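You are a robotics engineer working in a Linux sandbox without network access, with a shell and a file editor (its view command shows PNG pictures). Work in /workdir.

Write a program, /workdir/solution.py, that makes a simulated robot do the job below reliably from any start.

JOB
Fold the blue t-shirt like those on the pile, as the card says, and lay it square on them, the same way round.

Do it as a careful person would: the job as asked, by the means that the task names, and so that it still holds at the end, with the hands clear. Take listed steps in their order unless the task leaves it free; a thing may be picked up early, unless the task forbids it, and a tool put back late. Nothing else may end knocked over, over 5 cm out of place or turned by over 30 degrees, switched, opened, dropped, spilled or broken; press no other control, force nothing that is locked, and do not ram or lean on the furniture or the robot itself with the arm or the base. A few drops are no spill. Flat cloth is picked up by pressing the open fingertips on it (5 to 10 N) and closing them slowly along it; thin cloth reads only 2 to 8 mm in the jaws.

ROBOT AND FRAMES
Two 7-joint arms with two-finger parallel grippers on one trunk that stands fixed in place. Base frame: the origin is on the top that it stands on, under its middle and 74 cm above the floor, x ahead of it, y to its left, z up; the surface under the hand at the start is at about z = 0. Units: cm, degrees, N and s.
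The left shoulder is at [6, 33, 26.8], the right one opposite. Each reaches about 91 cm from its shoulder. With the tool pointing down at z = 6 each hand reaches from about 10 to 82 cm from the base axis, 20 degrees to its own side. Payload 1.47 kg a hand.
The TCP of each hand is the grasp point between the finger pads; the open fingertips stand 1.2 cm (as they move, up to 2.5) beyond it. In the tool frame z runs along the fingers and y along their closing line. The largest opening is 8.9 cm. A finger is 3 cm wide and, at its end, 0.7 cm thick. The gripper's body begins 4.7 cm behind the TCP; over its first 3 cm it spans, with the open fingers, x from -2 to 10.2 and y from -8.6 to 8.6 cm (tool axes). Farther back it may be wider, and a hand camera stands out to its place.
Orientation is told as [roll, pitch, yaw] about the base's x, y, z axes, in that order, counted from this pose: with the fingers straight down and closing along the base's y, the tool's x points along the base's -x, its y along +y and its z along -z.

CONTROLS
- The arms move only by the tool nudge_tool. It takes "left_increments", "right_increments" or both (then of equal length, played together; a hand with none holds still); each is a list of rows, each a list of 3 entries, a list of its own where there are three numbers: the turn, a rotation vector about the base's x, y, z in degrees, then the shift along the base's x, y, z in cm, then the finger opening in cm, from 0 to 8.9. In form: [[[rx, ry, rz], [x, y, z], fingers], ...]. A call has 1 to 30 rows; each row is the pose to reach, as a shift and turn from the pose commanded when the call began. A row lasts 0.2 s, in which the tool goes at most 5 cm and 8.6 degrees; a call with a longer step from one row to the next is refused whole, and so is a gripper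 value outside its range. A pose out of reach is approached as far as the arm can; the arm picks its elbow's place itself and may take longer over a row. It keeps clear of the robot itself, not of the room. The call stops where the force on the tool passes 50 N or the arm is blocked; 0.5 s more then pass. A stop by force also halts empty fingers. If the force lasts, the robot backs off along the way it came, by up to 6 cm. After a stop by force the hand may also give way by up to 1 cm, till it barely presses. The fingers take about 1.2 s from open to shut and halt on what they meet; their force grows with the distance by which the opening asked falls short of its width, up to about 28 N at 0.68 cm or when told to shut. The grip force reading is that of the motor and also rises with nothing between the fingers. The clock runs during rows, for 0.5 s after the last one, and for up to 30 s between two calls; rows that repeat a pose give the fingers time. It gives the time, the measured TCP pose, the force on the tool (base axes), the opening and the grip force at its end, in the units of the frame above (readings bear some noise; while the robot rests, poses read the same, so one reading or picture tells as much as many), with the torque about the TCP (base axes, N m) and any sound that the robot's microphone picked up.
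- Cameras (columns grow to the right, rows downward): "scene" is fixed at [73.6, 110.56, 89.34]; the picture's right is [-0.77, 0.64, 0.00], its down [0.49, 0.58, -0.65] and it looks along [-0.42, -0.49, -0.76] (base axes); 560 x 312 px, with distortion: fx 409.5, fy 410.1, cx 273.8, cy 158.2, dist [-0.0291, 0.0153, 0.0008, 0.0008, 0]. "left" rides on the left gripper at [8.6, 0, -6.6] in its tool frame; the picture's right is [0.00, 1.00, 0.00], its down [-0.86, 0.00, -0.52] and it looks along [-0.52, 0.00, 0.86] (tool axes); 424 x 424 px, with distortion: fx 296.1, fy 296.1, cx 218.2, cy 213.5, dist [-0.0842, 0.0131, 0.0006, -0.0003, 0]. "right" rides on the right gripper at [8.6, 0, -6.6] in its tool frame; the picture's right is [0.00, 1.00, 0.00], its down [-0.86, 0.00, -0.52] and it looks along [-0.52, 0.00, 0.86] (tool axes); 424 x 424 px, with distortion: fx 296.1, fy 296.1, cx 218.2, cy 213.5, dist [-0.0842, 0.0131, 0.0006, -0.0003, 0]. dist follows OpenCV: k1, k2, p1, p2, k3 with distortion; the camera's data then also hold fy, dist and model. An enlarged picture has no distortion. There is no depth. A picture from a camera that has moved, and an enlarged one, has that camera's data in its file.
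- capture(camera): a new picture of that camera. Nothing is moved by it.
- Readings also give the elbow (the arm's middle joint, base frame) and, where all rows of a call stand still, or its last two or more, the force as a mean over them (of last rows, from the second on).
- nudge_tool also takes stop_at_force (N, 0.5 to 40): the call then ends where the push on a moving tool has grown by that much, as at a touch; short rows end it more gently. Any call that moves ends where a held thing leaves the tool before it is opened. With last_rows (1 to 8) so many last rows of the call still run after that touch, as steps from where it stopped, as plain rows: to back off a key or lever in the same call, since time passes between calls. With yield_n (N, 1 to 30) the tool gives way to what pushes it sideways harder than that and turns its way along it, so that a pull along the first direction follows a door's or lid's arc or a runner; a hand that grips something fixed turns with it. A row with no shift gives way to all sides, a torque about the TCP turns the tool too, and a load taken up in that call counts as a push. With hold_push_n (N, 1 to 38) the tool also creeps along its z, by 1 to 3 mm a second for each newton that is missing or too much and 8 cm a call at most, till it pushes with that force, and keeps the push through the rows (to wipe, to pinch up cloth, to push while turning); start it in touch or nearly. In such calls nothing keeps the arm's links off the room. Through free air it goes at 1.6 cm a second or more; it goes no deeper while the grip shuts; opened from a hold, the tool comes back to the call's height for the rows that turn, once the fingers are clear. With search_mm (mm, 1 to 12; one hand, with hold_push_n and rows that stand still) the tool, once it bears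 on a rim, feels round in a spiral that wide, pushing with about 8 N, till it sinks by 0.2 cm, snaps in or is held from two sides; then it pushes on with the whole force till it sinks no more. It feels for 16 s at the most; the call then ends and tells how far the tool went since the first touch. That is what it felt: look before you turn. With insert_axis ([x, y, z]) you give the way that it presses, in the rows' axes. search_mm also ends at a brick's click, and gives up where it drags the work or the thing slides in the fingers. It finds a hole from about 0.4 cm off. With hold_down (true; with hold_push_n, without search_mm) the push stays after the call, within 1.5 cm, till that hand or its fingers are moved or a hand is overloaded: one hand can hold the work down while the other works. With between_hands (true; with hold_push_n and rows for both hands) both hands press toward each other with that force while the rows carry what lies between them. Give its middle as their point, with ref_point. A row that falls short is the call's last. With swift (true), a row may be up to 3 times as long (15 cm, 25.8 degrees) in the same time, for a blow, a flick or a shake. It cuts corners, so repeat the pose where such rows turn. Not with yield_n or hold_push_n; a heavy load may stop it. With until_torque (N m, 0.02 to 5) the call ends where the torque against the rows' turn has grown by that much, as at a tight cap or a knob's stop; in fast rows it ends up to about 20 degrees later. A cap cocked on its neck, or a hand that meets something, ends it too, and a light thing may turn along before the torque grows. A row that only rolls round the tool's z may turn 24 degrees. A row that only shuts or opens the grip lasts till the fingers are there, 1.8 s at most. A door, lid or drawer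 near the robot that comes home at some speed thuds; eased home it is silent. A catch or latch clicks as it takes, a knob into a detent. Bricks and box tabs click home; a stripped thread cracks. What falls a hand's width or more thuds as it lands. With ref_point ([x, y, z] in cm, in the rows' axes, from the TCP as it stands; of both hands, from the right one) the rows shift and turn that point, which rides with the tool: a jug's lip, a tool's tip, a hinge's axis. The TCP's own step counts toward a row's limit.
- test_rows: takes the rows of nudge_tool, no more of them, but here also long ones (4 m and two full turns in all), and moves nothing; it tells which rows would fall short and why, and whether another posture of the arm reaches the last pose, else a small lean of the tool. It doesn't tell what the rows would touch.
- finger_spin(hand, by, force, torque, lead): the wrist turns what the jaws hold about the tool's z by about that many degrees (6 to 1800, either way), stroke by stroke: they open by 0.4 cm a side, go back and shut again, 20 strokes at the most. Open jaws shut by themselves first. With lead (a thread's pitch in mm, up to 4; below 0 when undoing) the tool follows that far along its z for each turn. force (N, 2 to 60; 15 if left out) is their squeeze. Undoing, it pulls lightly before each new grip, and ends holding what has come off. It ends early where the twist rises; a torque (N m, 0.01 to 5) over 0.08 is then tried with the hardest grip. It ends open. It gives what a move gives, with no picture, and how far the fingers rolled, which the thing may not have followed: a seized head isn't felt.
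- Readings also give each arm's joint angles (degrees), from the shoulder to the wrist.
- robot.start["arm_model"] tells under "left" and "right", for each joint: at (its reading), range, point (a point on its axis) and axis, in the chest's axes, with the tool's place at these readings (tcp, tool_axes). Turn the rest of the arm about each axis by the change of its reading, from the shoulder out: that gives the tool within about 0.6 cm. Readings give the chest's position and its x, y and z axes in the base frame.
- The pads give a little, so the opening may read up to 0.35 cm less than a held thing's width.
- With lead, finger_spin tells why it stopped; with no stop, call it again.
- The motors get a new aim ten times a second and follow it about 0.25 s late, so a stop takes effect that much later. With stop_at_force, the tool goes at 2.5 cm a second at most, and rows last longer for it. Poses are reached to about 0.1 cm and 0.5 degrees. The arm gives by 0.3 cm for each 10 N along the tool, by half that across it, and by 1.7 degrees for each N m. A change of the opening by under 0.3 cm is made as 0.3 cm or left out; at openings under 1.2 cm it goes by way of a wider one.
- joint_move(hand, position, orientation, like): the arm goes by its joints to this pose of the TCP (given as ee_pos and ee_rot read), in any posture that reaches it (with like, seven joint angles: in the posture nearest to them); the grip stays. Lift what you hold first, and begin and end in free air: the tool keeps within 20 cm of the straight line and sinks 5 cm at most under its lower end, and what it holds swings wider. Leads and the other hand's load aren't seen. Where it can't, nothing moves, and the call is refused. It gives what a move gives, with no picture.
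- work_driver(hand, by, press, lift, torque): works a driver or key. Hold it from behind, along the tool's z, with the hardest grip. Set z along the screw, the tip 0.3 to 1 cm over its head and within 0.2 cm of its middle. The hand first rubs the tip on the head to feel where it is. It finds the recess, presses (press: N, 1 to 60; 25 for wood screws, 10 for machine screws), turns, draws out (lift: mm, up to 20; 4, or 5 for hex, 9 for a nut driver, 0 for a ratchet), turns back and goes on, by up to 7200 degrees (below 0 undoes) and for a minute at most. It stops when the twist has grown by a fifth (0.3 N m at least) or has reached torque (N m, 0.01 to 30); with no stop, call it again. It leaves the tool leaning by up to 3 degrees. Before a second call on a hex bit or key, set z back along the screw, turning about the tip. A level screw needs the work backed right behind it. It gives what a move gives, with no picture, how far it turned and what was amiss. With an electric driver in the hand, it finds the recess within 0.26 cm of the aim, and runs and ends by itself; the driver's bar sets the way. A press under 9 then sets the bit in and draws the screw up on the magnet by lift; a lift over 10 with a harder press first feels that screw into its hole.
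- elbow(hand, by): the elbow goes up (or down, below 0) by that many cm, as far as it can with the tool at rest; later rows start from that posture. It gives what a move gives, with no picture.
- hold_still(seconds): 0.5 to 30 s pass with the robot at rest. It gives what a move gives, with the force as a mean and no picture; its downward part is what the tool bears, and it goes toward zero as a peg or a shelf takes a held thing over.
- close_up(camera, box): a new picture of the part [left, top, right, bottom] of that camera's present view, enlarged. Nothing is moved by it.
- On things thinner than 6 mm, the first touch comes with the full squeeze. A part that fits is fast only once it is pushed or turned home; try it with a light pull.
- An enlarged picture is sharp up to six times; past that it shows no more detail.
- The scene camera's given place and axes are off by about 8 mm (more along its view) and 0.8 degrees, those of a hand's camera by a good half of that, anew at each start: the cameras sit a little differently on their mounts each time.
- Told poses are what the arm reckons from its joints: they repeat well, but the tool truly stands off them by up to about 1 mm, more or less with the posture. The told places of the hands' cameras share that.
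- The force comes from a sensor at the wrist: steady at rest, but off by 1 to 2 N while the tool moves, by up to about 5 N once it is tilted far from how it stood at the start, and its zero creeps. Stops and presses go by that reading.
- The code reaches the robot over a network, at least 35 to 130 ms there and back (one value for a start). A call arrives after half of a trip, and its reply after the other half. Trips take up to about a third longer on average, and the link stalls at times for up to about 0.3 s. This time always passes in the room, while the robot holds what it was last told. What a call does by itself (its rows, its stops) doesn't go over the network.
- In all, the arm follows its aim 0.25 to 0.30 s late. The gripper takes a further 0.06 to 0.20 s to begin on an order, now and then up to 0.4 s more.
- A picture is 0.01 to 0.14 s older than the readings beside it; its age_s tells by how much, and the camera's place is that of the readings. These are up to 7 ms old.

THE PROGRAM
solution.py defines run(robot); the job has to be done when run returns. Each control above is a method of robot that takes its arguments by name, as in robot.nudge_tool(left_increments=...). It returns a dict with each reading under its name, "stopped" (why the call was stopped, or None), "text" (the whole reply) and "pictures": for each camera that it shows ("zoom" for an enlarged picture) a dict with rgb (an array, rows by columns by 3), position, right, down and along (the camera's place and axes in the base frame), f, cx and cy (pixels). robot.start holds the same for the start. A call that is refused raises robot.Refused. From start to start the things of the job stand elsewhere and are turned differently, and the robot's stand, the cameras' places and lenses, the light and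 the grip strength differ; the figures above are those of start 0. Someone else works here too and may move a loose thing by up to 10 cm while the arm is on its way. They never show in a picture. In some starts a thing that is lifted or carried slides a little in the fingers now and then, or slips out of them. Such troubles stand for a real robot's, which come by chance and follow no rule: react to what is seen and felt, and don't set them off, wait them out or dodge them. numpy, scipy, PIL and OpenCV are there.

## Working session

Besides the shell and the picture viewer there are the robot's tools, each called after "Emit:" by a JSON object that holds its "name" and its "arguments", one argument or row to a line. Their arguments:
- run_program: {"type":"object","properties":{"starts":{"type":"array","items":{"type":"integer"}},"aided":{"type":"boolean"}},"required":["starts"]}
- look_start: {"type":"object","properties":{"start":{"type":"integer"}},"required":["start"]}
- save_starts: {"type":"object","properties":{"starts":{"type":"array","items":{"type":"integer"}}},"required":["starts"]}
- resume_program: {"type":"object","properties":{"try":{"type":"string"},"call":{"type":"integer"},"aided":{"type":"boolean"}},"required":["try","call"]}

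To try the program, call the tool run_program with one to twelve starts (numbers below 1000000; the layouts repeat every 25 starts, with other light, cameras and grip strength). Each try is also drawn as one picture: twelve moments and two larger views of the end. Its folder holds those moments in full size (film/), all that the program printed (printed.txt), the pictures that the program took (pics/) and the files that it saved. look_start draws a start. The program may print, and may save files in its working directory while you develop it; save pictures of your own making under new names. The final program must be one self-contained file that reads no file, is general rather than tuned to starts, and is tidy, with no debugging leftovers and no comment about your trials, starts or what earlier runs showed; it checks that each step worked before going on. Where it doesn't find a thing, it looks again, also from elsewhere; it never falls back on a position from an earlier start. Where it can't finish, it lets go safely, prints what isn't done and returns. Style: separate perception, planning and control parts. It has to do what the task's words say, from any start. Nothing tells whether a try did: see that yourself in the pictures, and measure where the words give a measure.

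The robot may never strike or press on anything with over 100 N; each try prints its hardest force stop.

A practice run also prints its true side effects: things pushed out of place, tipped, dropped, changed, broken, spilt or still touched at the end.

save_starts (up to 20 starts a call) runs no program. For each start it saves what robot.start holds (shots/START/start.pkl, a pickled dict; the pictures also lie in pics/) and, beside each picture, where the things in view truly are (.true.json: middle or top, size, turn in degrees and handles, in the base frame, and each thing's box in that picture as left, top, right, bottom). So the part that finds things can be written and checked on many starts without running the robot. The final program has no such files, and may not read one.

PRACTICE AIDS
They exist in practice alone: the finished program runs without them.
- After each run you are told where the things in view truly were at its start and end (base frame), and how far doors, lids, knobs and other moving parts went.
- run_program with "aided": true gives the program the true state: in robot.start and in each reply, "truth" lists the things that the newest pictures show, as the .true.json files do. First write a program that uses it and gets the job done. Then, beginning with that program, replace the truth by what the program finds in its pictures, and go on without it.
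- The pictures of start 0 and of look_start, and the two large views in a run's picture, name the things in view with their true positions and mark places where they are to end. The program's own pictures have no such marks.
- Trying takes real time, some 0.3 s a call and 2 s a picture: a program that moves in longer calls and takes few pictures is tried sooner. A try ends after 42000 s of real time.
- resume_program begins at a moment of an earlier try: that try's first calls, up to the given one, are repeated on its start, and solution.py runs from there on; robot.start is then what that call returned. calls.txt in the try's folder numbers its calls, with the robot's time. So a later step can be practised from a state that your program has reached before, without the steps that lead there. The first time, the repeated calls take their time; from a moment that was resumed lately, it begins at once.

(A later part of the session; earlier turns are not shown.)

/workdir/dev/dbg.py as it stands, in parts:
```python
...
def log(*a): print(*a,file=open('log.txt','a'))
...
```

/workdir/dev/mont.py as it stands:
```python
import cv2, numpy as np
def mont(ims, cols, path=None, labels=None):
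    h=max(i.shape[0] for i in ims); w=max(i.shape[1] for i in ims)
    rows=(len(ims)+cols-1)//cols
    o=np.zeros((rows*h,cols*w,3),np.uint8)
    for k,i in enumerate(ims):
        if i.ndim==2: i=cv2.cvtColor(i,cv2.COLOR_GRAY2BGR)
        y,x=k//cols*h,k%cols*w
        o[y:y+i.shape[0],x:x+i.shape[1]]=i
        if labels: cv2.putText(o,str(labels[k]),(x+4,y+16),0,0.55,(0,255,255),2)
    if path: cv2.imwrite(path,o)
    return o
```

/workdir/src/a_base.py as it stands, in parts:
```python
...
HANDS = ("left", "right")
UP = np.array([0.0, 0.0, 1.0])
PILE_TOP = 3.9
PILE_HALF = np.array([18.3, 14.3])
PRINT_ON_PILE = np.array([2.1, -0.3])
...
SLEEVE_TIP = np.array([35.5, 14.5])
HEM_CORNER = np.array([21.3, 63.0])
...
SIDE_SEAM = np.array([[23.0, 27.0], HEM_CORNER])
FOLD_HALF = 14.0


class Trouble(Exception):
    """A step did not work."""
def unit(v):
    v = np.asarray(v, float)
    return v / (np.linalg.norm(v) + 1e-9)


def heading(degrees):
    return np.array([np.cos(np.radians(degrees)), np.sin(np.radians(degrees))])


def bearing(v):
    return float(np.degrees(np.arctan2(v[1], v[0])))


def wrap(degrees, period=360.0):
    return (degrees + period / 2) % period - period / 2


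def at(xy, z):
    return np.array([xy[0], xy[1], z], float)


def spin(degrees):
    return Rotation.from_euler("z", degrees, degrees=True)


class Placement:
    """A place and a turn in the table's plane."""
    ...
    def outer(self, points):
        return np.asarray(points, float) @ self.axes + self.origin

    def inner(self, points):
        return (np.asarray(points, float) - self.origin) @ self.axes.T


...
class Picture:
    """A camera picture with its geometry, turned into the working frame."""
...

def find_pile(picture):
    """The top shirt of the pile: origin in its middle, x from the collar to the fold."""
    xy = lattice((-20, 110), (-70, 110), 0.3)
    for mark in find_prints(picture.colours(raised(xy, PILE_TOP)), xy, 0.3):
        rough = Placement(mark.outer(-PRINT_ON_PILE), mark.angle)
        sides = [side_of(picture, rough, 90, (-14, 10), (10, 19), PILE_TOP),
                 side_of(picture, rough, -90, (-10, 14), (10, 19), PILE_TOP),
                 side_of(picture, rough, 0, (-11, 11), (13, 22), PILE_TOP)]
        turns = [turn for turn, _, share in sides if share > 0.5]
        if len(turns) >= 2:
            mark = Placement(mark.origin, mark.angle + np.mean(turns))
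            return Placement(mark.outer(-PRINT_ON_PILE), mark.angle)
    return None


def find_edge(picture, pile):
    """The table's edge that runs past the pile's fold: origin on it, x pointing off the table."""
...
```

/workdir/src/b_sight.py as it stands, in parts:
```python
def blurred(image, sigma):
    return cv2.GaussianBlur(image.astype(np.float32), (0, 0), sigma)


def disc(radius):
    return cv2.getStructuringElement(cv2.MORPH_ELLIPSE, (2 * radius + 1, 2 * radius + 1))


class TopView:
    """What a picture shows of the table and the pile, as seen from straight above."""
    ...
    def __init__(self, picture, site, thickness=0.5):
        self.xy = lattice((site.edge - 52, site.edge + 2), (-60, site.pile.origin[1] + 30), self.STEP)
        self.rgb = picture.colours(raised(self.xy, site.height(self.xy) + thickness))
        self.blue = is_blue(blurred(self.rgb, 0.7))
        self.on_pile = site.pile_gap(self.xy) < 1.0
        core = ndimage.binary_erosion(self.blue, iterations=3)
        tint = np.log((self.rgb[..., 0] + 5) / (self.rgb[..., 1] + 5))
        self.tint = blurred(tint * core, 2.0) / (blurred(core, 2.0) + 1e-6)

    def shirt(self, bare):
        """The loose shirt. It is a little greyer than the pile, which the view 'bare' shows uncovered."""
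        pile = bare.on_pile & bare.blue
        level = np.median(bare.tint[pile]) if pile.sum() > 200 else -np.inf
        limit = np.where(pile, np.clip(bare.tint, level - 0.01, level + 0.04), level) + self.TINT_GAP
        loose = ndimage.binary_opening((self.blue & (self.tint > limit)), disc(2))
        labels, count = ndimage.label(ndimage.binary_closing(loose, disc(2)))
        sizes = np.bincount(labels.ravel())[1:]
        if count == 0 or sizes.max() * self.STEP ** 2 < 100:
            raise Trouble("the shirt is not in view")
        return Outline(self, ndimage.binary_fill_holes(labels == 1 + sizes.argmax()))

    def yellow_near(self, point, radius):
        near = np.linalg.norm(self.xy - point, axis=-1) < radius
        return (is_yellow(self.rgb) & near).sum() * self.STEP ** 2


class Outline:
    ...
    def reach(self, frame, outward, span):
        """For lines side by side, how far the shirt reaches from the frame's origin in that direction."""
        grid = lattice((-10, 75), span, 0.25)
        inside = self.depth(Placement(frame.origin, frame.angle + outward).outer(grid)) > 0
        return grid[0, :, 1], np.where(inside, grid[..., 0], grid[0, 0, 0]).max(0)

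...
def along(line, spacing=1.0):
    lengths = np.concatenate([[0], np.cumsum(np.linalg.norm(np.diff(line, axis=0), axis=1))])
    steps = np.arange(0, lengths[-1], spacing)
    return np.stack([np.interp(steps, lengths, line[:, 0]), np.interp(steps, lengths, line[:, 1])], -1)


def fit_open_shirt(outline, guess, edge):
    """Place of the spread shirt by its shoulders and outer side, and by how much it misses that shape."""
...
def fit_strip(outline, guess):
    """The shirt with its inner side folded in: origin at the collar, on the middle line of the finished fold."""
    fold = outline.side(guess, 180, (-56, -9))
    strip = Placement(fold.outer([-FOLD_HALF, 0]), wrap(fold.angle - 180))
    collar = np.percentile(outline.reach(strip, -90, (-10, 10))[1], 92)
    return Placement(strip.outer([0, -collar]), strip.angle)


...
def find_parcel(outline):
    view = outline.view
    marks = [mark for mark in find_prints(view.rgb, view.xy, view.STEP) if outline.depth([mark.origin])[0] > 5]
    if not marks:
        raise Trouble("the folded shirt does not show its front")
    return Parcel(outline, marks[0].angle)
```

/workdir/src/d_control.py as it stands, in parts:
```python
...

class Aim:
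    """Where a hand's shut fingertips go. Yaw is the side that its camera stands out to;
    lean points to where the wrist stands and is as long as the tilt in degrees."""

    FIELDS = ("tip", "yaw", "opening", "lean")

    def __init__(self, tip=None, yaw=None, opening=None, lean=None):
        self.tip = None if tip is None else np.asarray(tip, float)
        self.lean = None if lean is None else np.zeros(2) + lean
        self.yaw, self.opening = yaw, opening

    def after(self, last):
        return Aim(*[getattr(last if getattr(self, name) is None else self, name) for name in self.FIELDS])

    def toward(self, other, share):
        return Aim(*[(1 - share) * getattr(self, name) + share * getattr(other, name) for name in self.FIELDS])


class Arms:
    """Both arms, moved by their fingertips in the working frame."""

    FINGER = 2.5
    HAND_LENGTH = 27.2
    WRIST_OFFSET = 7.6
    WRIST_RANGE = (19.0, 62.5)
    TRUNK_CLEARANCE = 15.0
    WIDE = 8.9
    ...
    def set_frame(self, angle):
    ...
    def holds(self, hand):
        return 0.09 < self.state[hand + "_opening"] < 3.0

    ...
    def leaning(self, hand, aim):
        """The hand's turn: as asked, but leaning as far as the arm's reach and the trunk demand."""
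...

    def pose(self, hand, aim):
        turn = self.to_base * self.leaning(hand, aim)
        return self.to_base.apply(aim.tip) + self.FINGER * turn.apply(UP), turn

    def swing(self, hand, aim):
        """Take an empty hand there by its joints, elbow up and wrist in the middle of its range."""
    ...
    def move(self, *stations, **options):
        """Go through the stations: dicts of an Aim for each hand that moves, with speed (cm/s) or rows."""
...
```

```bash
cd /workdir && cat > src/c_plan.py <<'E'


# ------------------------------------------------------------------ planning

class Aim:
    """Where a hand's shut fingertips go. Yaw is the side that its camera stands out to;
    lean points to where the wrist stands and is as long as the tilt in degrees."""

    FIELDS = ("tip", "yaw", "opening", "lean")

    def __init__(self, tip=None, yaw=None, opening=None, lean=None):
        self.tip = None if tip is None else np.asarray(tip, float)
        self.lean = None if lean is None else np.zeros(2) + lean
        self.yaw, self.opening = yaw, opening

    def after(self, last):
        return Aim(*[getattr(last if getattr(self, name) is None else self, name) for name in self.FIELDS])

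    def toward(self, other, share):
        return Aim(*[(1 - share) * getattr(self, name) + share * getattr(other, name) for name in self.FIELDS])


def distance(a, b):
    return float(np.linalg.norm(np.asarray(a) - b))


def other(hand):
    return HANDS[1 - HANDS.index(hand)]


class Site:
    """The table, with x toward its front edge and y along that edge toward the pile."""

    def __init__(self, edge, pile, shoulders):
        self.edge, self.pile = edge, pile
        self.shoulders = {hand: shoulders[hand][:2] for hand in HANDS}
        self.mast = -0.25 * (self.shoulders["left"] + self.shoulders["right"])
        self.bed = min((self.bed_at([edge - inset, y]) for y in np.arange(-40.0, 12.0) for inset in range(20, 26)),
                       key=self.bed_cost)
        self.clearing = np.array([edge - 22, min(self.bed.origin[1] + 24, self.pile_start - 17)])

    @property
    def pile_start(self):
        return self.pile.outer(PILE_HALF * [[1, -1], [-1, -1]])[:, 1].min()

    def pile_gap(self, xy):
        """Distance from the pile's outline; below zero on the pile."""
        return (abs(self.pile.inner(xy)) - PILE_HALF).max(-1)

    def height(self, xy):
        """Height of cloth that lies there; it runs up to the pile in a ramp."""
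        return PILE_TOP * np.clip(1 - self.pile_gap(xy) / 5.0, 0, 1)

    def floor(self, xy):
        """The highest thing that fingers can meet there."""
        return PILE_TOP if self.pile_gap(xy[:2]) < 2.5 else 0.0

    def above(self, xy, height):
        return at(xy, self.floor(xy) + height)

    def crowding(self, hand, xy):
        """By how much a hand there lacks room from the robot itself."""
        limits = ((self.shoulders[hand], 21.0), (self.shoulders[other(hand)], 15.0), (self.mast, 12.0))
        return sum(max(0.0, limit - distance(xy, centre)) for centre, limit in limits)

    def bed_at(self, collar):
        """A place for the open shirt, its hem clear of the table's edge and of the pile's fold."""
        hem_x = min(collar[0], self.edge - 23.5)
        if collar[1] + HEM_CORNER[1] > self.pile_start - 3:
            across = self.pile.inner([self.edge, collar[1] + HEM_CORNER[1]])[1]
            hem_x = min(hem_x, self.pile.outer([PILE_HALF[0], across])[0] - 23.5)
        return Placement(collar, np.degrees(np.arcsin((collar[0] - hem_x) / HEM_CORNER[1])))

    def bed_cost(self, bed):
        spots = (("right", (-16, 14)), ("right", (12, 5)), ("left", (-14, 62)), ("left", (-12, 2)))
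        crowding = sum(self.crowding(hand, bed.outer(spot)) for hand, spot in spots)
        inner_fold = bed.outer(along(np.array([[-FOLD_HALF, 2], [-FOLD_HALF, HEM_CORNER[1]]])))
        rubbing = sum(max(0.0, 9.0 - np.linalg.norm(inner_fold - foot, axis=1).min())
                      for foot in (self.mast, *self.shoulders.values()))
        overlap = bed.origin[1] + HEM_CORNER[1] - self.pile_start
        on_rim = -4 < overlap < 7 or overlap > 2 * PILE_HALF[1]
        overhang = bed.outer(SLEEVE_TIP)[0] - self.edge
        return crowding + 5 * rubbing + 30 * on_rim + 12 * (overlap > 0) + 0.2 * abs(overlap) + 0.5 * overhang

    def rest(self, hand):
        """Where a hand waits, out of the other's way."""
        if hand == "left":
            return Aim([self.edge - 20, self.pile_start + 24, 42], 45, Arms.WIDE, 0)
        return Aim(at(self.shoulders[hand] + [31, 4], 35), 45, Arms.WIDE, 0)

    @staticmethod
    def lookout(xy, height=58):
        """Where the left hand's camera looks down on that spot."""
        return Aim(at(xy, height), 0, Arms.WIDE, [-18, 0])

    def overview(self):
        return self.lookout([self.edge - 22, self.bed.origin[1] + 36])

    def grip(self, hand, xy, closing, opening=3.5):
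        """A pinch on the table with the fingers closing along that bearing and the camera away from the arm."""
        xy = np.array([min(xy[0], self.edge - 2.8), xy[1]])
        outward = bearing(xy - self.shoulders[hand]) - (20 if hand == "right" else 0)
        return Aim(at(xy, self.floor(xy)), outward + wrap(closing + 90 - outward, 180), opening, 0)

    def corner_grip(self, hand, corner, closing=None):
        return self.grip(hand, corner.outer([-1.8, 0]), corner.angle if closing is None else closing, 4.0)


def both(left, right, **pace):
    return {"left": left, "right": right, **pace}


def loose_end(outline, site):
    """The corner of a heap that most clearly is an end of the shirt."""
    middle = outline.points.mean(0)
    return max(outline.corners(), key=lambda corner: distance(corner.origin, middle) - 0.15 * corner.width
               - 20 * (corner.origin[0] > site.edge - 1))


def next_grip(outline, ends, span):
    """From the part that trailed under two held ends: what it is, and its corner to take next.

    Under both sleeves hangs the whole hem; under a sleeve and the opposite hem corner hangs
    the other sleeve, nearer to that hem corner."""
    depth = outline.points[:, 0].max()
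    trailing = outline.points[outline.points[:, 0] > depth - 10]
    corners = [corner for corner in outline.corners() if corner.origin[0] > depth - 12] or outline.corners()
    deepest = max(corners, key=lambda corner: corner.origin[0])
    if span > 58 and np.ptp(trailing[:, 1]) > 31:
        return "hem", max(corners, key=lambda corner: corner.origin[0] - corner.origin[1])
    if span > 58 and deepest.origin[1] > (ends["left"][1] + ends["right"][1]) / 2:
        return "sleeve", deepest
    return "end", deepest


def laying_path(site, span):
    """Held by a sleeve and the hem corner below it, the shirt is drawn onto the table over its edge."""
    sleeve, hem = site.bed.outer([[-34, 14.7], [-20, 61.5]])
    rise = hem[0] - sleeve[0]
    hem[1] = sleeve[1] + np.sqrt((span - 2.5) ** 2 - rise ** 2)
    low = site.floor(hem + [12, 0]) + 9

    def hanging(x, z):
        return both(Aim([x, hem[1], z], 90, lean=0), Aim([x, sleeve[1], z + rise], 90, lean=0))

    return [hanging(site.edge - 4, 70 - rise), hanging(site.edge + 9, 68 - rise), hanging(site.edge + 7, 24),
            hanging(site.edge + 3, low),
            both(Aim([hem[0] + 6.0, hem[1], low], lean=[12, 0]), Aim([sleeve[0] + 17.0, sleeve[1], 25]), speed=15)]


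def inner_flap_path(site, shirt):
    """The held side is laid over the back."""
    return [both(Aim(site.above(shirt.outer([-14, 61.3]), 5.5)), Aim(at(shirt.outer([-15, 14.7]), 18.5))),
            both(Aim(site.above(shirt.outer([-12, 61.3]), 4.5)), Aim(at(shirt.outer([-4, 14.7]), 12)), speed=15),
            both(Aim(site.above(shirt.outer([-8.5, 61.3]), 1.8), lean=0), Aim(at(shirt.outer([5, 14.7]), 2.5)),
                 speed=15)]


def turning_over(site, strip, spots):
    """Arcs over the outer fold line. Each spot tells where the held point would lie in the open shirt."""
    path = []
    for angle in (50, 90, 130, 180):
        station = {"speed": 15.0, "rows": 3}
        for hand, (across, down) in spots.items():
            flap = (across - FOLD_HALF - 0.7) * heading(angle)
            station[hand] = Aim(site.above(strip.outer([FOLD_HALF + flap[0], down]), max(2.2, 0.9 * flap[1] + 0.7)))
        path.append(station)
    return path


def folding_line(site, strip, middle, half):
    """Where the shoulders are drawn back to, so that the fold comes to lie on the bare table."""
    hem = strip.outer([0, HEM_CORNER[1] - 5])

    def cost(line):
        spots = {"left": line.outer([-half, 2]), "right": line.outer([half, 0])}
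        crowding = sum(site.crowding(hand, spot) for hand, spot in spots.items())
        crowding += 0.3 * max(site.crowding("left", line.outer([-half, y])) for y in (40, 50, FOLD_TRAVEL))
        overlap = max(0.0, line.outer([0, FOLD_TRAVEL + 7])[1] - site.pile_start)
        overhang = max(0.0, spots["right"][0] + 3 - site.edge)
        return 4 * (crowding + overhang) + overlap + 0.3 * distance(line.origin, middle)

    origins = [middle + [x, y] for x in range(0, 9) for y in range(-16, -3)]
    return min((Placement(origin, bearing(hem - origin) - 90) for origin in origins), key=cost)


def parcel_stand(site):
    """Where the folded shirt lies the way round of the pile, ready for both hands."""
    def cost(stand):
        room = min(distance(corner, foot) for foot in (site.mast, *site.shoulders.values())
                   for corner in stand.outer(along(PILE_HALF * [[-1, -1], [-1, 1]])))
        return 3 * max(0.0, 9.5 - room) + 0.2 * abs(stand.origin[1] - 22)

    return min((Placement([site.edge - 23, y], -10) for y in np.arange(-5.0, site.pile_start - 18)), key=cost)
E
python - <<'E'
s=open('/workdir/src/d_control.py').read()
a=s.index('class Aim:'); b=s.index('class Arms:')
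s='\n'+s[:a]+s[b:]
s=s.replace('''    def pose(self, hand, aim):''','''    def levelled(self, hand, aim):
        """The aim, turned as little as it takes for both fingertips of a leaning hand to touch."""
        def cost(yaw):
            tilt = abs(self.leaning(hand, Aim(yaw=yaw).after(aim)).apply([0, 1, 0])[2])
            return 1000 * max(0.0, tilt - 0.1) + abs(yaw - aim.yaw)

        return Aim(yaw=min(aim.yaw + np.arange(-90, 91, 10), key=cost)).after(aim)

    def pose(self, hand, aim):''')
open('/workdir/src/d_control.py','w').write(s.rstrip()+'\n')
s=open('/workdir/src/a_base.py').read()
s=s.replace("FOLD_HALF = 14.0\n","FOLD_HALF = 14.0\nFOLD_TRAVEL = 58.5\n")
open('/workdir/src/a_base.py','w').write(s)
E
cat > src/e_job.py <<'E'


class Job:
    """The steps of the job, each checked before the next."""

    def __init__(self, robot):
        self.arms = Arms(robot)
        self.site = self.bare = self.bare_scene = None

    # -- looking

    def survey(self):
        arms = self.arms
        arms.swing("right", Aim([36, -40, 35], 0, Arms.WIDE, 0))
        for spot, yaw in (([37, 40], 15), ([25, 58], 15), ([45, 25], 0), ([40, 55], -30)):
            arms.swing("left", Aim(at(spot, 58), yaw, Arms.WIDE, -31 * heading(yaw)))
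            pile = find_pile(arms.picture("left")) or find_pile(arms.picture("scene"))
            if pile is None:
                continue
            arms.move({"left": Aim(at(pile.outer([0, -14]), 56), pile.angle, lean=-20 * heading(pile.angle))})
            picture = arms.picture("left")
            pile = find_pile(picture)
            edge = pile and find_edge(picture, pile)
            if edge:
                break
        else:
            raise Trouble("the pile and the table's edge were not found")
        frame = Placement([0, 0], edge.angle)
        arms.set_frame(edge.angle)
        self.site = Site(frame.inner(edge.origin)[0], Placement(frame.inner(pile.origin), pile.angle - edge.angle),
                         arms.shoulders)
        self.go(both(self.site.overview(), self.site.rest("right")))
        self.bare = TopView(arms.picture("left"), self.site)
        self.bare_scene = TopView(arms.picture("scene"), self.site)

    def look(self, thickness=0.5):
        """The shirt from above. The right hand makes way unless it holds the shirt."""
        station = {"left": self.site.overview()}
        if not self.arms.holds("right"):
            station["right"] = self.site.rest("right")
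        self.go(station)
        return TopView(self.arms.picture("left"), self.site, thickness).shirt(self.bare)

    # -- handling

    def go(self, *stations):
        stopped = self.arms.move(*stations)
        if stopped:
            raise Trouble(stopped)

    def carry(self, *stations):
        self.go(*stations)
        for hand in HANDS:
            if self.arms.aims[hand].opening == 0 and not self.arms.holds(hand):
                raise Trouble(f"the {hand} hand has no cloth in it")

    def touch(self, grips, force, height=14.0):
        arms = self.arms
        self.go({hand: Aim(at(grip.tip, height)).after(grip) for hand, grip in grips.items()},
                {hand: Aim(grip.tip + 2.2 * UP) for hand, grip in grips.items()})
        for hand, grip in grips.items():
            arms.move({hand: Aim(at(grip.tip, -1.5)), "speed": 2.5}, stop_at_force=force)

    def pinch(self, grips):
        arms = self.arms
        self.touch({hand: arms.levelled(hand, grip) for hand, grip in grips.items()}, 5.0)
        self.carry({hand: Aim(arms.aims[hand].tip - 0.08 * UP) for hand in grips},
                   {hand: Aim(opening=0) for hand in grips})

    def release(self, hands, wipe=(0, 0)):
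        """Let go, stroking the pinched edge flat on the way out."""
        ends = {hand: self.arms.aims[hand].tip + at(wipe, 0) for hand in hands}
        ends = {hand: at(end, max(end[2], self.site.floor(end) + 1.5)) for hand, end in ends.items()}
        self.go({hand: Aim(opening=2.5) for hand in hands},
                {**{hand: Aim(end) for hand, end in ends.items()}, "speed": 8.0},
                {hand: Aim(end + 12 * UP) for hand, end in ends.items()})

    def put_down(self):
        """Bring whatever the hands still hold over the bare table and let go of it there."""
        arms, site = self.arms, self.site
        holding = [hand for hand in HANDS if arms.aims[hand].opening == 0 and arms.holds(hand)]
        for hand in HANDS:
            if hand not in holding:
                arms.move({hand: Aim(opening=4.0)}, {hand: Aim(at(arms.tip(hand), max(arms.tip(hand)[2], 25)))},
                          {hand: site.rest(hand)})
        if holding:
            gaps = {"left": 14.0, "right": -14.0} if len(holding) == 2 else {holding[0]: 0.0}
            spots = {hand: site.clearing + [0, gap] for hand, gap in gaps.items()}
            arms.move({hand: Aim(at(arms.tip(hand), max(arms.tip(hand)[2], 30))) for hand in holding},
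                      {hand: Aim(at(spot, 60), lean=0) for hand, spot in spots.items()},
                      {hand: Aim(at(spot, 12)) for hand, spot in spots.items()})
            arms.move({hand: Aim(opening=5.0) for hand in holding},
                      {hand: Aim(at(spot, 30)) for hand, spot in spots.items()})

    # -- opening the heap

    def take_end(self, corner):
        """The right hand takes a corner; the left one fetches it first if it lies too far off."""
        site = self.site
        if distance(corner.origin, site.shoulders["right"]) > 77 or site.crowding("right", corner.origin) > 3:
            spot = site.clearing + [4, -14]
            self.go({"right": site.rest("right")})
            self.pinch({"left": site.corner_grip("left", corner)})
            self.carry({"left": Aim(at(corner.origin, 20))}, {"left": Aim(at(spot, 24))}, {"left": Aim(at(spot, 2))})
            self.release(["left"])
            corner = min(self.look().corners(), key=lambda found: distance(found.origin, spot))
        self.go({"left": site.rest("left")})
        self.pinch({"right": site.corner_grip("right", corner)})

    def take_tail(self):
        """The shirt hangs out from the right hand and trails on the table; the left takes its far end."""
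        site = self.site
        top = np.array([site.edge - 20, min(site.pile_start - 8, site.bed.origin[1] + 36)])
        end = top + [3, -30]
        self.carry({"right": Aim(at(self.arms.tip("right"), 20))}, {"right": Aim(at(top, 80), 90)},
                   {"rows": 4}, {"right": Aim(at(end, 48)), "speed": 18})
        corners = self.look().corners()
        tail = max(corners, key=lambda corner: (corner.origin - end) @ unit(top - end))
        self.pinch({"left": site.corner_grip("left", tail)})

    def spread(self, heights):
        """Raise both held points and draw them gently apart. Gives the length of cloth between them."""
        arms, site = self.arms, self.site
        rise = heights["right"] - heights["left"]
        gap = np.sqrt(np.clip(distance(arms.tip("left"), arms.tip("right")), 38, 56) ** 2 - rise ** 2)
        middle = np.array([site.edge - 6, site.bed.origin[1] + 39])

        def apart(width, **pace):
            return both(Aim(at(middle + [0, width / 2], heights["left"]), 90, lean=0),
                        Aim(at(middle - [0, width / 2], heights["right"]), 90, lean=0), **pace)

        self.carry({hand: Aim(at(arms.tip(hand), max(arms.tip(hand)[2], 16))) for hand in HANDS}, apart(gap))
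        arms.move(apart(80, speed=2.5), stop_at_force=2.0)
        if not all(arms.holds(hand) for hand in HANDS):
            raise Trouble("the shirt slipped out while it was spread")
        return distance(arms.tip("left"), arms.tip("right"))

    def drape(self):
        """Lay what hangs between the hands on the table, its lowest part outermost; the left lets go."""
        site = self.site
        ends = {"left": np.array([site.edge - 34, self.arms.tip("left")[1] - 2]),
                "right": np.array([site.edge - 32, self.arms.tip("right")[1]])}
        homeward = unit(site.shoulders["right"] - ends["right"])
        self.carry(both(Aim(at(ends["left"], 28)), Aim(at(ends["right"], 28)), speed=18),
                   both(Aim(site.above(ends["left"], 6)), Aim(at(ends["right"], 8), lean=35 * homeward)))
        self.release(["left"])
        return ends

    def take_by_side(self):
        """Regrip until the right hand has a sleeve and the left the hem corner below it."""
        site = self.site
        kind, corner = "end", loose_end(self.look(), site)
        for _ in range(8):
            if kind == "end":
                if self.arms.holds("right"):
                    self.release(["right"])
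                self.take_end(corner)
                self.take_tail()
            else:
                self.pinch({"left": site.corner_grip("left", corner, 90 if kind == "hem" else None)})
            span = self.spread({"left": 58, "right": 70} if kind == "hem" else {"left": 56, "right": 56})
            if kind == "hem" and 46 < span < 57:
                return span
            ends = self.drape()
            kind, corner = next_grip(self.look(), ends, span)
        raise Trouble("the shirt did not open")

    # -- folding

    def lay_out(self, span):
        """Spread the shirt back up and fold the held side in."""
        site = self.site
        for _ in range(3):
            self.carry(*laying_path(site, span))
            view = TopView(self.arms.picture("scene"), site)
            if view.yellow_near(site.bed.outer([0, 17]), 13) > 4:
                raise Trouble("the shirt lies front up")
            shirt, miss = fit_open_shirt(view.shirt(self.bare_scene), site.bed, site.edge)
            if miss < 3.5:
                break
            self.carry({hand: Aim(self.arms.aims[hand].tip + [12, 0, 30]) for hand in HANDS})
        else:
            raise Trouble("the shirt does not lie open")
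        self.carry(*inner_flap_path(site, site.bed))
        self.release(HANDS, 3 * site.bed.axes[0])

    def fold_outer_side(self):
        site = self.site
        outline = self.look()
        strip = fit_strip(outline, site.bed)
        hem = min(outline.corners(), key=lambda corner: distance(corner.origin, strip.outer(HEM_CORNER)))
        if distance(hem.origin, strip.outer(HEM_CORNER)) > 7:
            raise Trouble("the hem's outer corner does not lie open")
        sleeve = strip.outer([outline.reach(strip, 0, (11, 13))[1].min() - 2, 12])
        grips = {"left": site.grip("left", hem.origin - [1.6, 1.8] @ strip.axes, strip.angle),
                 "right": site.grip("right", sleeve, strip.angle)}
        self.pinch(grips)
        self.carry(*turning_over(site, strip, {hand: strip.inner(grip.tip[:2]) for hand, grip in grips.items()}))
        self.release(HANDS, -2 * strip.axes[0])

    def fold_outer_sleeve(self):
        site = self.site
        outline = self.look()
        strip = fit_strip(outline, site.bed)
        points = strip.inner(outline.points)
        points = points[points[:, 1] < 22]
        if points[:, 0].max() < FOLD_HALF + 2:
            return
        tip = points[points[:, 0] > points[:, 0].max() - 2.5].mean(0)
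        self.pinch({"right": site.grip("right", strip.outer(tip), strip.angle)})
        self.carry(*turning_over(site, strip, {"right": SLEEVE_TIP - [2.5, 0]})[1:])
        self.release(["right"], -3 * strip.axes[0])

    def fold_across(self):
        """Carry the shoulders over to the hem, so that the hem ends up behind and the front on top."""
        site = self.site
        outline = self.look(1.0)
        strip = fit_strip(outline, site.bed)
        widths = outline.reach(strip, 0, (8, 57))[1] + FOLD_HALF
        if widths.max() > 33 or widths.min() < 23:
            raise Trouble("the sides are not folded in evenly")
        grips = {}
        for hand, outward, span in (("left", 180, (-9, -6)), ("right", 0, (6, 9))):
            across = (np.median(outline.reach(strip, outward, span)[1]) - 1.9) * heading(outward)[0]
            down = 1.2 - np.median(outline.reach(strip, -90, (across - 1, across + 1))[1])
            grips[hand] = Aim(at(strip.outer([across, down]), 0), strip.angle, 3.5, 0)
        middle = (grips["left"].tip + grips["right"].tip)[:2] / 2
        half = distance(grips["left"].tip, grips["right"].tip) / 2 + 0.4
        line = folding_line(site, strip, middle, half)
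        floor = max(site.floor(line.outer([x, FOLD_TRAVEL + 3])) for x in (-half, half))

        def held(travel, height, lean, speed=18.0):
            return both(*[Aim(at(line.outer([x, travel]), height), line.angle, lean=lean * line.axes[1])
                          for x in (-half, half)], speed=speed)

        self.pinch({"left": grips["left"]})
        self.carry({"left": Aim(grips["left"].tip + 2 * UP, lean=30 * strip.axes[1])})
        self.pinch({"right": grips["right"]})
        self.carry({hand: Aim(at(grip.tip, 4)) for hand, grip in grips.items()}, held(0, 6, 30, 12), held(0, 17, 45, 12))
        self.carry(held(12, 17, 65), held(FOLD_TRAVEL - 26, 17.5 + floor / 2, 35),
                   held(FOLD_TRAVEL - 8.5, 18.5 + floor, 25), {"rows": 2},
                   held(FOLD_TRAVEL - 2.5, 10 + floor, 25, 12), held(FOLD_TRAVEL, 2 + floor, 25, 12))
        self.release(HANDS, 5 * line.axes[1])

    # -- putting it on the pile

    def turn_round(self):
        """Slide the folded shirt round under two fingers till it lies the way of the pile."""
        arms, site = self.arms, self.site
        stand = parcel_stand(site)
        for _ in range(4):
            parcel = find_parcel(self.look(1.5))
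            turn = wrap(stand.angle - parcel.angle)
            if abs(turn) < 25 and parcel.outline.points[:, 0].max() < site.edge:
                return parcel
            spot = np.array([parcel.size[0] / 2 - 7, 0])
            yaw = parcel.angle + 90
            self.touch({"right": arms.levelled("right", Aim(at(parcel.outer(spot), 0), yaw, Arms.WIDE, 0))}, 3.5)
            yaw, height = arms.aims["right"].yaw, arms.tip("right")[2]
            pivot = np.array([stand.origin[0] + 2, min(stand.origin[1], site.pile_start - 23)])
            path = [{"right": Aim(at(Placement(pivot + share ** 2 * (stand.origin - pivot),
                                               parcel.angle + share * turn).outer(spot), height), yaw + share * turn),
                     "speed": 10.0} for share in np.linspace(0, 1, 7)]
            self.go(*path, {"right": Aim(at(path[-1]["right"].tip, 14))})
        raise Trouble("the folded shirt did not turn")

    def stack(self, parcel):
        """Lift the folded shirt by both ends of its fold and lay it on the pile, collar first."""
        arms, site = self.arms, self.site
        self.go({"left": site.lookout(site.pile.origin - [0, 4], 50)})
        picture = arms.picture("left")
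        pile = site.pile = find_pile(picture, site.pile.origin) or site.pile
        bare = TopView(picture, site)
        hold = parcel.size / 2 - [1.7, 2.2]
        sides = {"left": 1, "right": -1}
        self.pinch({hand: Aim(at(parcel.outer(hold * [1, side]), 0.8), parcel.angle + 90, 4.0, 0)
                    for hand, side in sides.items()})
        slant = unit(hold @ pile.axes)
        short = next(step for step in range(40)
                     if distance(pile.outer(hold * [1, -1]) - step * slant, site.shoulders["right"]) < 85)
        goal = Placement(pile.origin - short * slant, pile.angle)

        def held(frame, back, height, speed=18.0):
            return {**{hand: Aim(at(frame.outer([hold[0] - back, side * hold[1]]), height), frame.angle + 90)
                       for hand, side in sides.items()}, "speed": speed}

        length = parcel.size[0] - 2
        high = PILE_TOP + length + 5
        self.carry(held(parcel, 0, 8, 12), held(parcel, 8, 24), held(parcel, 12, high),
                   held(goal, length - 3, high, 15), {"rows": 5})
        self.carry(*[held(goal, back, PILE_TOP + height, 12) for back, height in
                     ((length - 3, length), (22, length - 6), (13, 19), (5, 10), (1.5, 4), (0, 2.5))])
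        if short:
            self.release(["right"], 3 * pile.axes[0])
            self.carry({"left": held(pile, 0, PILE_TOP + 3)["left"], "speed": 6.0})
        self.release(["left"] if short else HANDS, 3 * pile.axes[0])
        self.go(both(site.lookout(pile.origin - [0, 4], 50), site.rest("right")))
        return find_parcel(TopView(arms.picture("left"), site, 1.5).shirt(bare))
E
python - <<'E'
s=open('/workdir/src/a_base.py').read()
s=s.replace('''def find_pile(picture):''','''def find_pile(picture, near=None):''')
s=s.replace('''        rough = Placement(mark.outer(-PRINT_ON_PILE), mark.angle)
''','''        rough = Placement(mark.outer(-PRINT_ON_PILE), mark.angle)
        if near is not None and np.linalg.norm(rough.origin - near) > 16:
            continue
''')
open('/workdir/src/a_base.py','w').write(s)
E
cat > dev/lib.py <<'E'
import glob,pickle,sys,json,re,os
for _f in sorted(glob.glob('/workdir/src/[a-e]_*.py')): exec(compile(open(_f).read(),_f,'exec'))
from mont import mont
np.set_printoptions(precision=1,suppress=True,linewidth=200)
def load(f):
    p=object.__new__(Picture); p.__dict__.update(pickle.load(open(f,'rb'))); return p
def bgr(p): return np.ascontiguousarray(p.rgb[...,::-1])
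def shoulders(ang): return {'left':spin(-ang).apply([6,33,26.8]),'right':spin(-ang).apply([6,-33,26.8])}
def loadpng(f,ang=0):
    d=json.load(open(f[:-4]+'.json')); d['rgb']=cv2.imread(f)[...,::-1]; return Picture(d,spin(-ang))
class Draw:
    def __init__(s,view,yr,k=1.25,gain=1.4):
        j0,j1=[int((y-view.xy[0,0,1])/view.STEP) for y in yr]; j0=max(j0,0); s.j=(j0,j1); s.k=k; s.view=view
        s.o=view.xy[0,j0]; s.im=cv2.resize(np.clip(view.rgb[:,j0:j1,::-1]*gain,0,255).astype(np.uint8),None,fx=k,fy=k,interpolation=cv2.INTER_CUBIC)
        for x in range(-20,70,10):
            for y in range(-60,120,10): cv2.drawMarker(s.im,s.px([x,y]),(0,0,255),0,4); cv2.putText(s.im,str(y),(s.px([x,y])[0]-8,s.im.shape[0]-3),0,0.35,(0,255,255))
            cv2.putText(s.im,str(x),(0,s.px([x,0])[1]+4),0,0.35,(0,255,255))
    def px(s,p): q=(np.asarray(p)[:2]-s.o)/s.view.STEP*s.k; return int(round(q[1])),int(round(q[0]))
    def outline(s,o,c=(0,255,0)):
        m=cv2.resize(o.mask[:,s.j[0]:s.j[1]].astype(np.uint8),s.im.shape[1::-1],interpolation=cv2.INTER_NEAREST)
        cv2.drawContours(s.im,cv2.findContours(m,0,1)[0],-1,c,1)
    def dot(s,p,c=(0,255,255),t=None,r=3):
        cv2.circle(s.im,s.px(p),r,c,1)
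        if t is not None: cv2.putText(s.im,str(t),tuple(np.add(s.px(p),4).tolist()),0,0.4,c)
    def line(s,P,c=(255,0,255)): cv2.polylines(s.im,[np.array([s.px(p) for p in P])],False,c,1)
E
cat > dev/t2.py <<'E'
from lib import *
import time
ims=[];names=[]
for st in (0,6,13,19,23):
    d=f'/workdir/runs/008_start{st}/'; l=re.search('site.*',open(d+'log.txt').read()).group(0); v=[float(x) for x in re.findall(r'-?\d+\.?\d*',l)]
    t=time.time(); site=Site(v[1],Placement(v[2:4],v[4]),shoulders(v[0])); print(st,site.bed.origin,site.bed.angle,site.pile_start,parcel_stand(site).origin,time.time()-t)
    bare=TopView(load(d+'snap00_ref.pkl'),site)
    for f in sorted(glob.glob(d+'snap*')):
        if not re.search('(ref|diag|side).pkl',f): continue
        t=time.time(); view=TopView(load(f),site); o=view.shirt(bare); cs=o.corners(); t=time.time()-t
        D=Draw(view,(v[5]-12,v[5]+82),1.0); D.outline(o)
        for c in cs: D.dot(c.origin,t=int(c.width))
        if 'ref' in f: D.dot(loose_end(o,site).outer([-1.8,0]),(0,0,255),r=5)
        ims.append(D.im); names.append(f'{st} {t:.1f}')
mont(ims,4,'/workdir/v/a.png',names)
E
cd dev && python t2.py
```

```text
0 [ 37.3 -13. ] 0.0 54.43790434821247 [39.3 22. ] 0.04192948341369629
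6 [11.  7.] 1.821772699348571 41.58925885053735 [13. 22.] 0.036614418029785156
13 [11.8  9. ] 4.884983592791329 50.425935158519685 [13.8 22. ] 0.03874969482421875
19 [10.5  3. ] 0.0 70.68765687871378 [12.5 22. ] 0.04233956336975098
23 [ 36.6 -36. ] 3.184738536720409 31.80154776238306 [33.6 13. ] 0.03418898582458496
```

View /workdir/v/a.png

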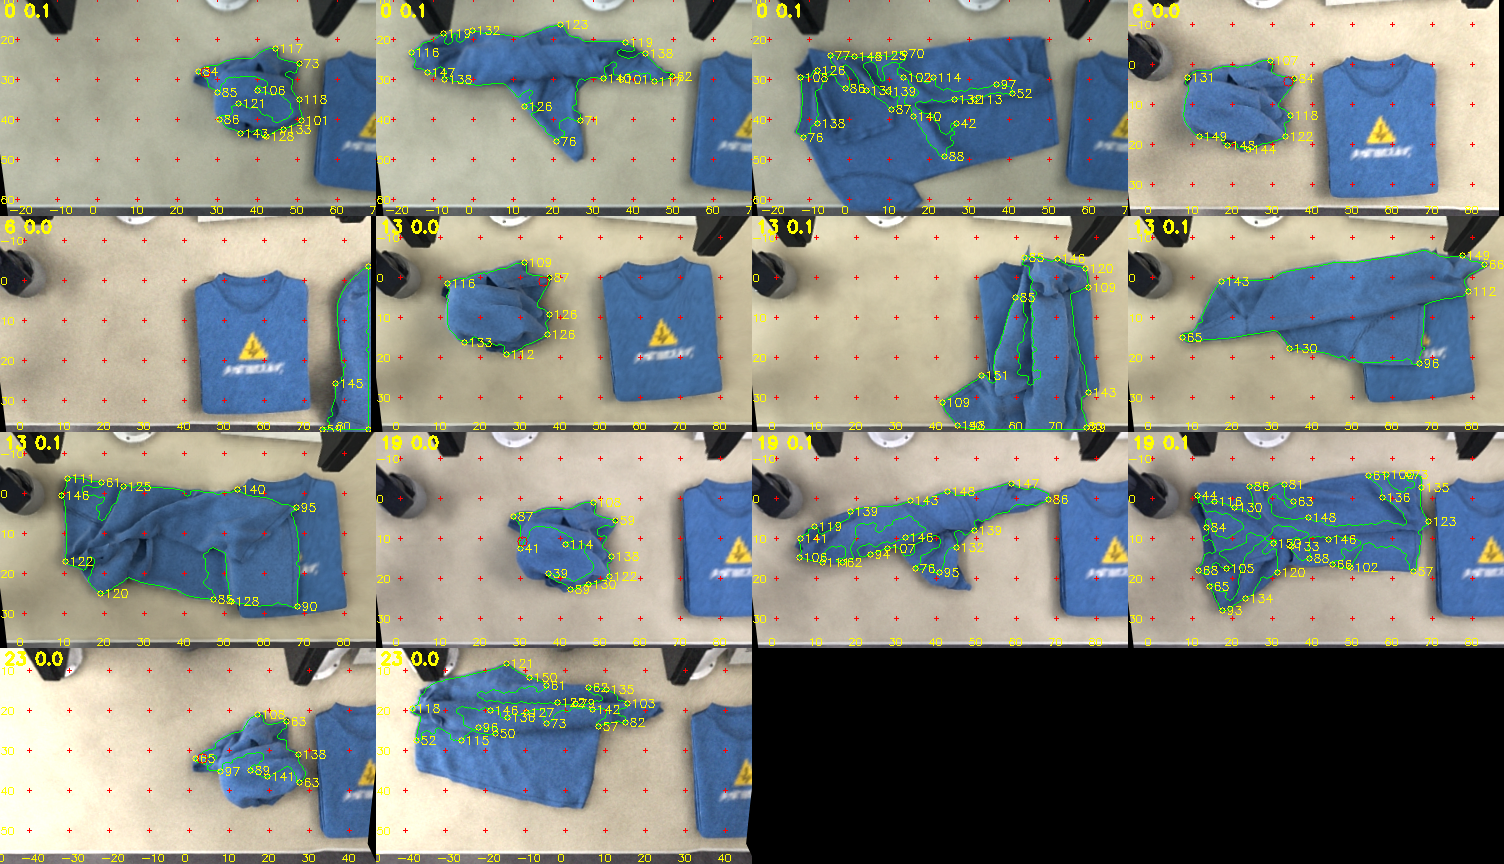

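```bash
cd /workdir && python - <<'E'
s=open('/workdir/src/b_sight.py').read()
a=s.index('        self.on_pile = site'); b=s.index('        labels, count = ndimage.label(ndimage.binary_closing(loose')
s=s[:a]+'''        self.near_pile = site.pile_gap(self.xy) < 5.0
        core = ndimage.binary_erosion(self.blue, iterations=2)
        logs = np.log(self.rgb + 5)
        self.tint = blurred((logs[..., 0] - logs[..., 1]) * core, 2.0) / (blurred(core, 2.0) + 1e-6)
        self.light = blurred(logs.mean(-1), 1.5)

    def shirt(self, bare):
        """The loose shirt. It is a little greyer than the pile, which the view 'bare' shows uncovered."""
        pile = ndimage.binary_dilation(bare.pile_mask(), disc(2))
        brighter = self.light - bare.light
        brighter -= np.median(brighter[bare.near_pile & ~self.blue & ~bare.blue])
        covered = (self.tint - bare.tint > self.TINT_GAP) | (brighter > 0.15) | (self.tint - bare.tint < -0.06)
        loose = ndimage.binary_opening(self.blue & (covered | ~pile), disc(2))
        loose |= self.blue & pile & ndimage.binary_closing(loose, disc(8))
'''+s[b:]
s=s.replace('''    def yellow_near(''','''    def pile_mask(self):
        labels = ndimage.label(self.blue & self.near_pile)[0]
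        return labels == 1 + np.bincount(labels.ravel(), minlength=2)[1:].argmax()

    def yellow_near(''')
open('/workdir/src/b_sight.py','w').write(s)
s=open('/workdir/src/c_plan.py').read()
s=s.replace("return crowding + 5 * rubbing","return 3 * crowding + 8 * rubbing")
open('/workdir/src/c_plan.py','w').write(s)
E
cd dev && python t2.py
```

```text
0 [ 37.3 -13. ] 0.0 54.43790434821247 [39.3 22. ] 0.038132429122924805
6 [16.  7.] 6.3819382325820735 41.58925885053735 [13. 22.] 0.03389573097229004
13 [11.8  9. ] 4.884983592791329 50.425935158519685 [13.8 22. ] 0.03672599792480469
19 [15.5  3. ] 3.184738536720409 70.68765687871378 [12.5 22. ] 0.04064464569091797
23 [31.6 -9. ] 2.1097366613401904 31.80154776238306 [33.6 13. ] 0.03216886520385742
```

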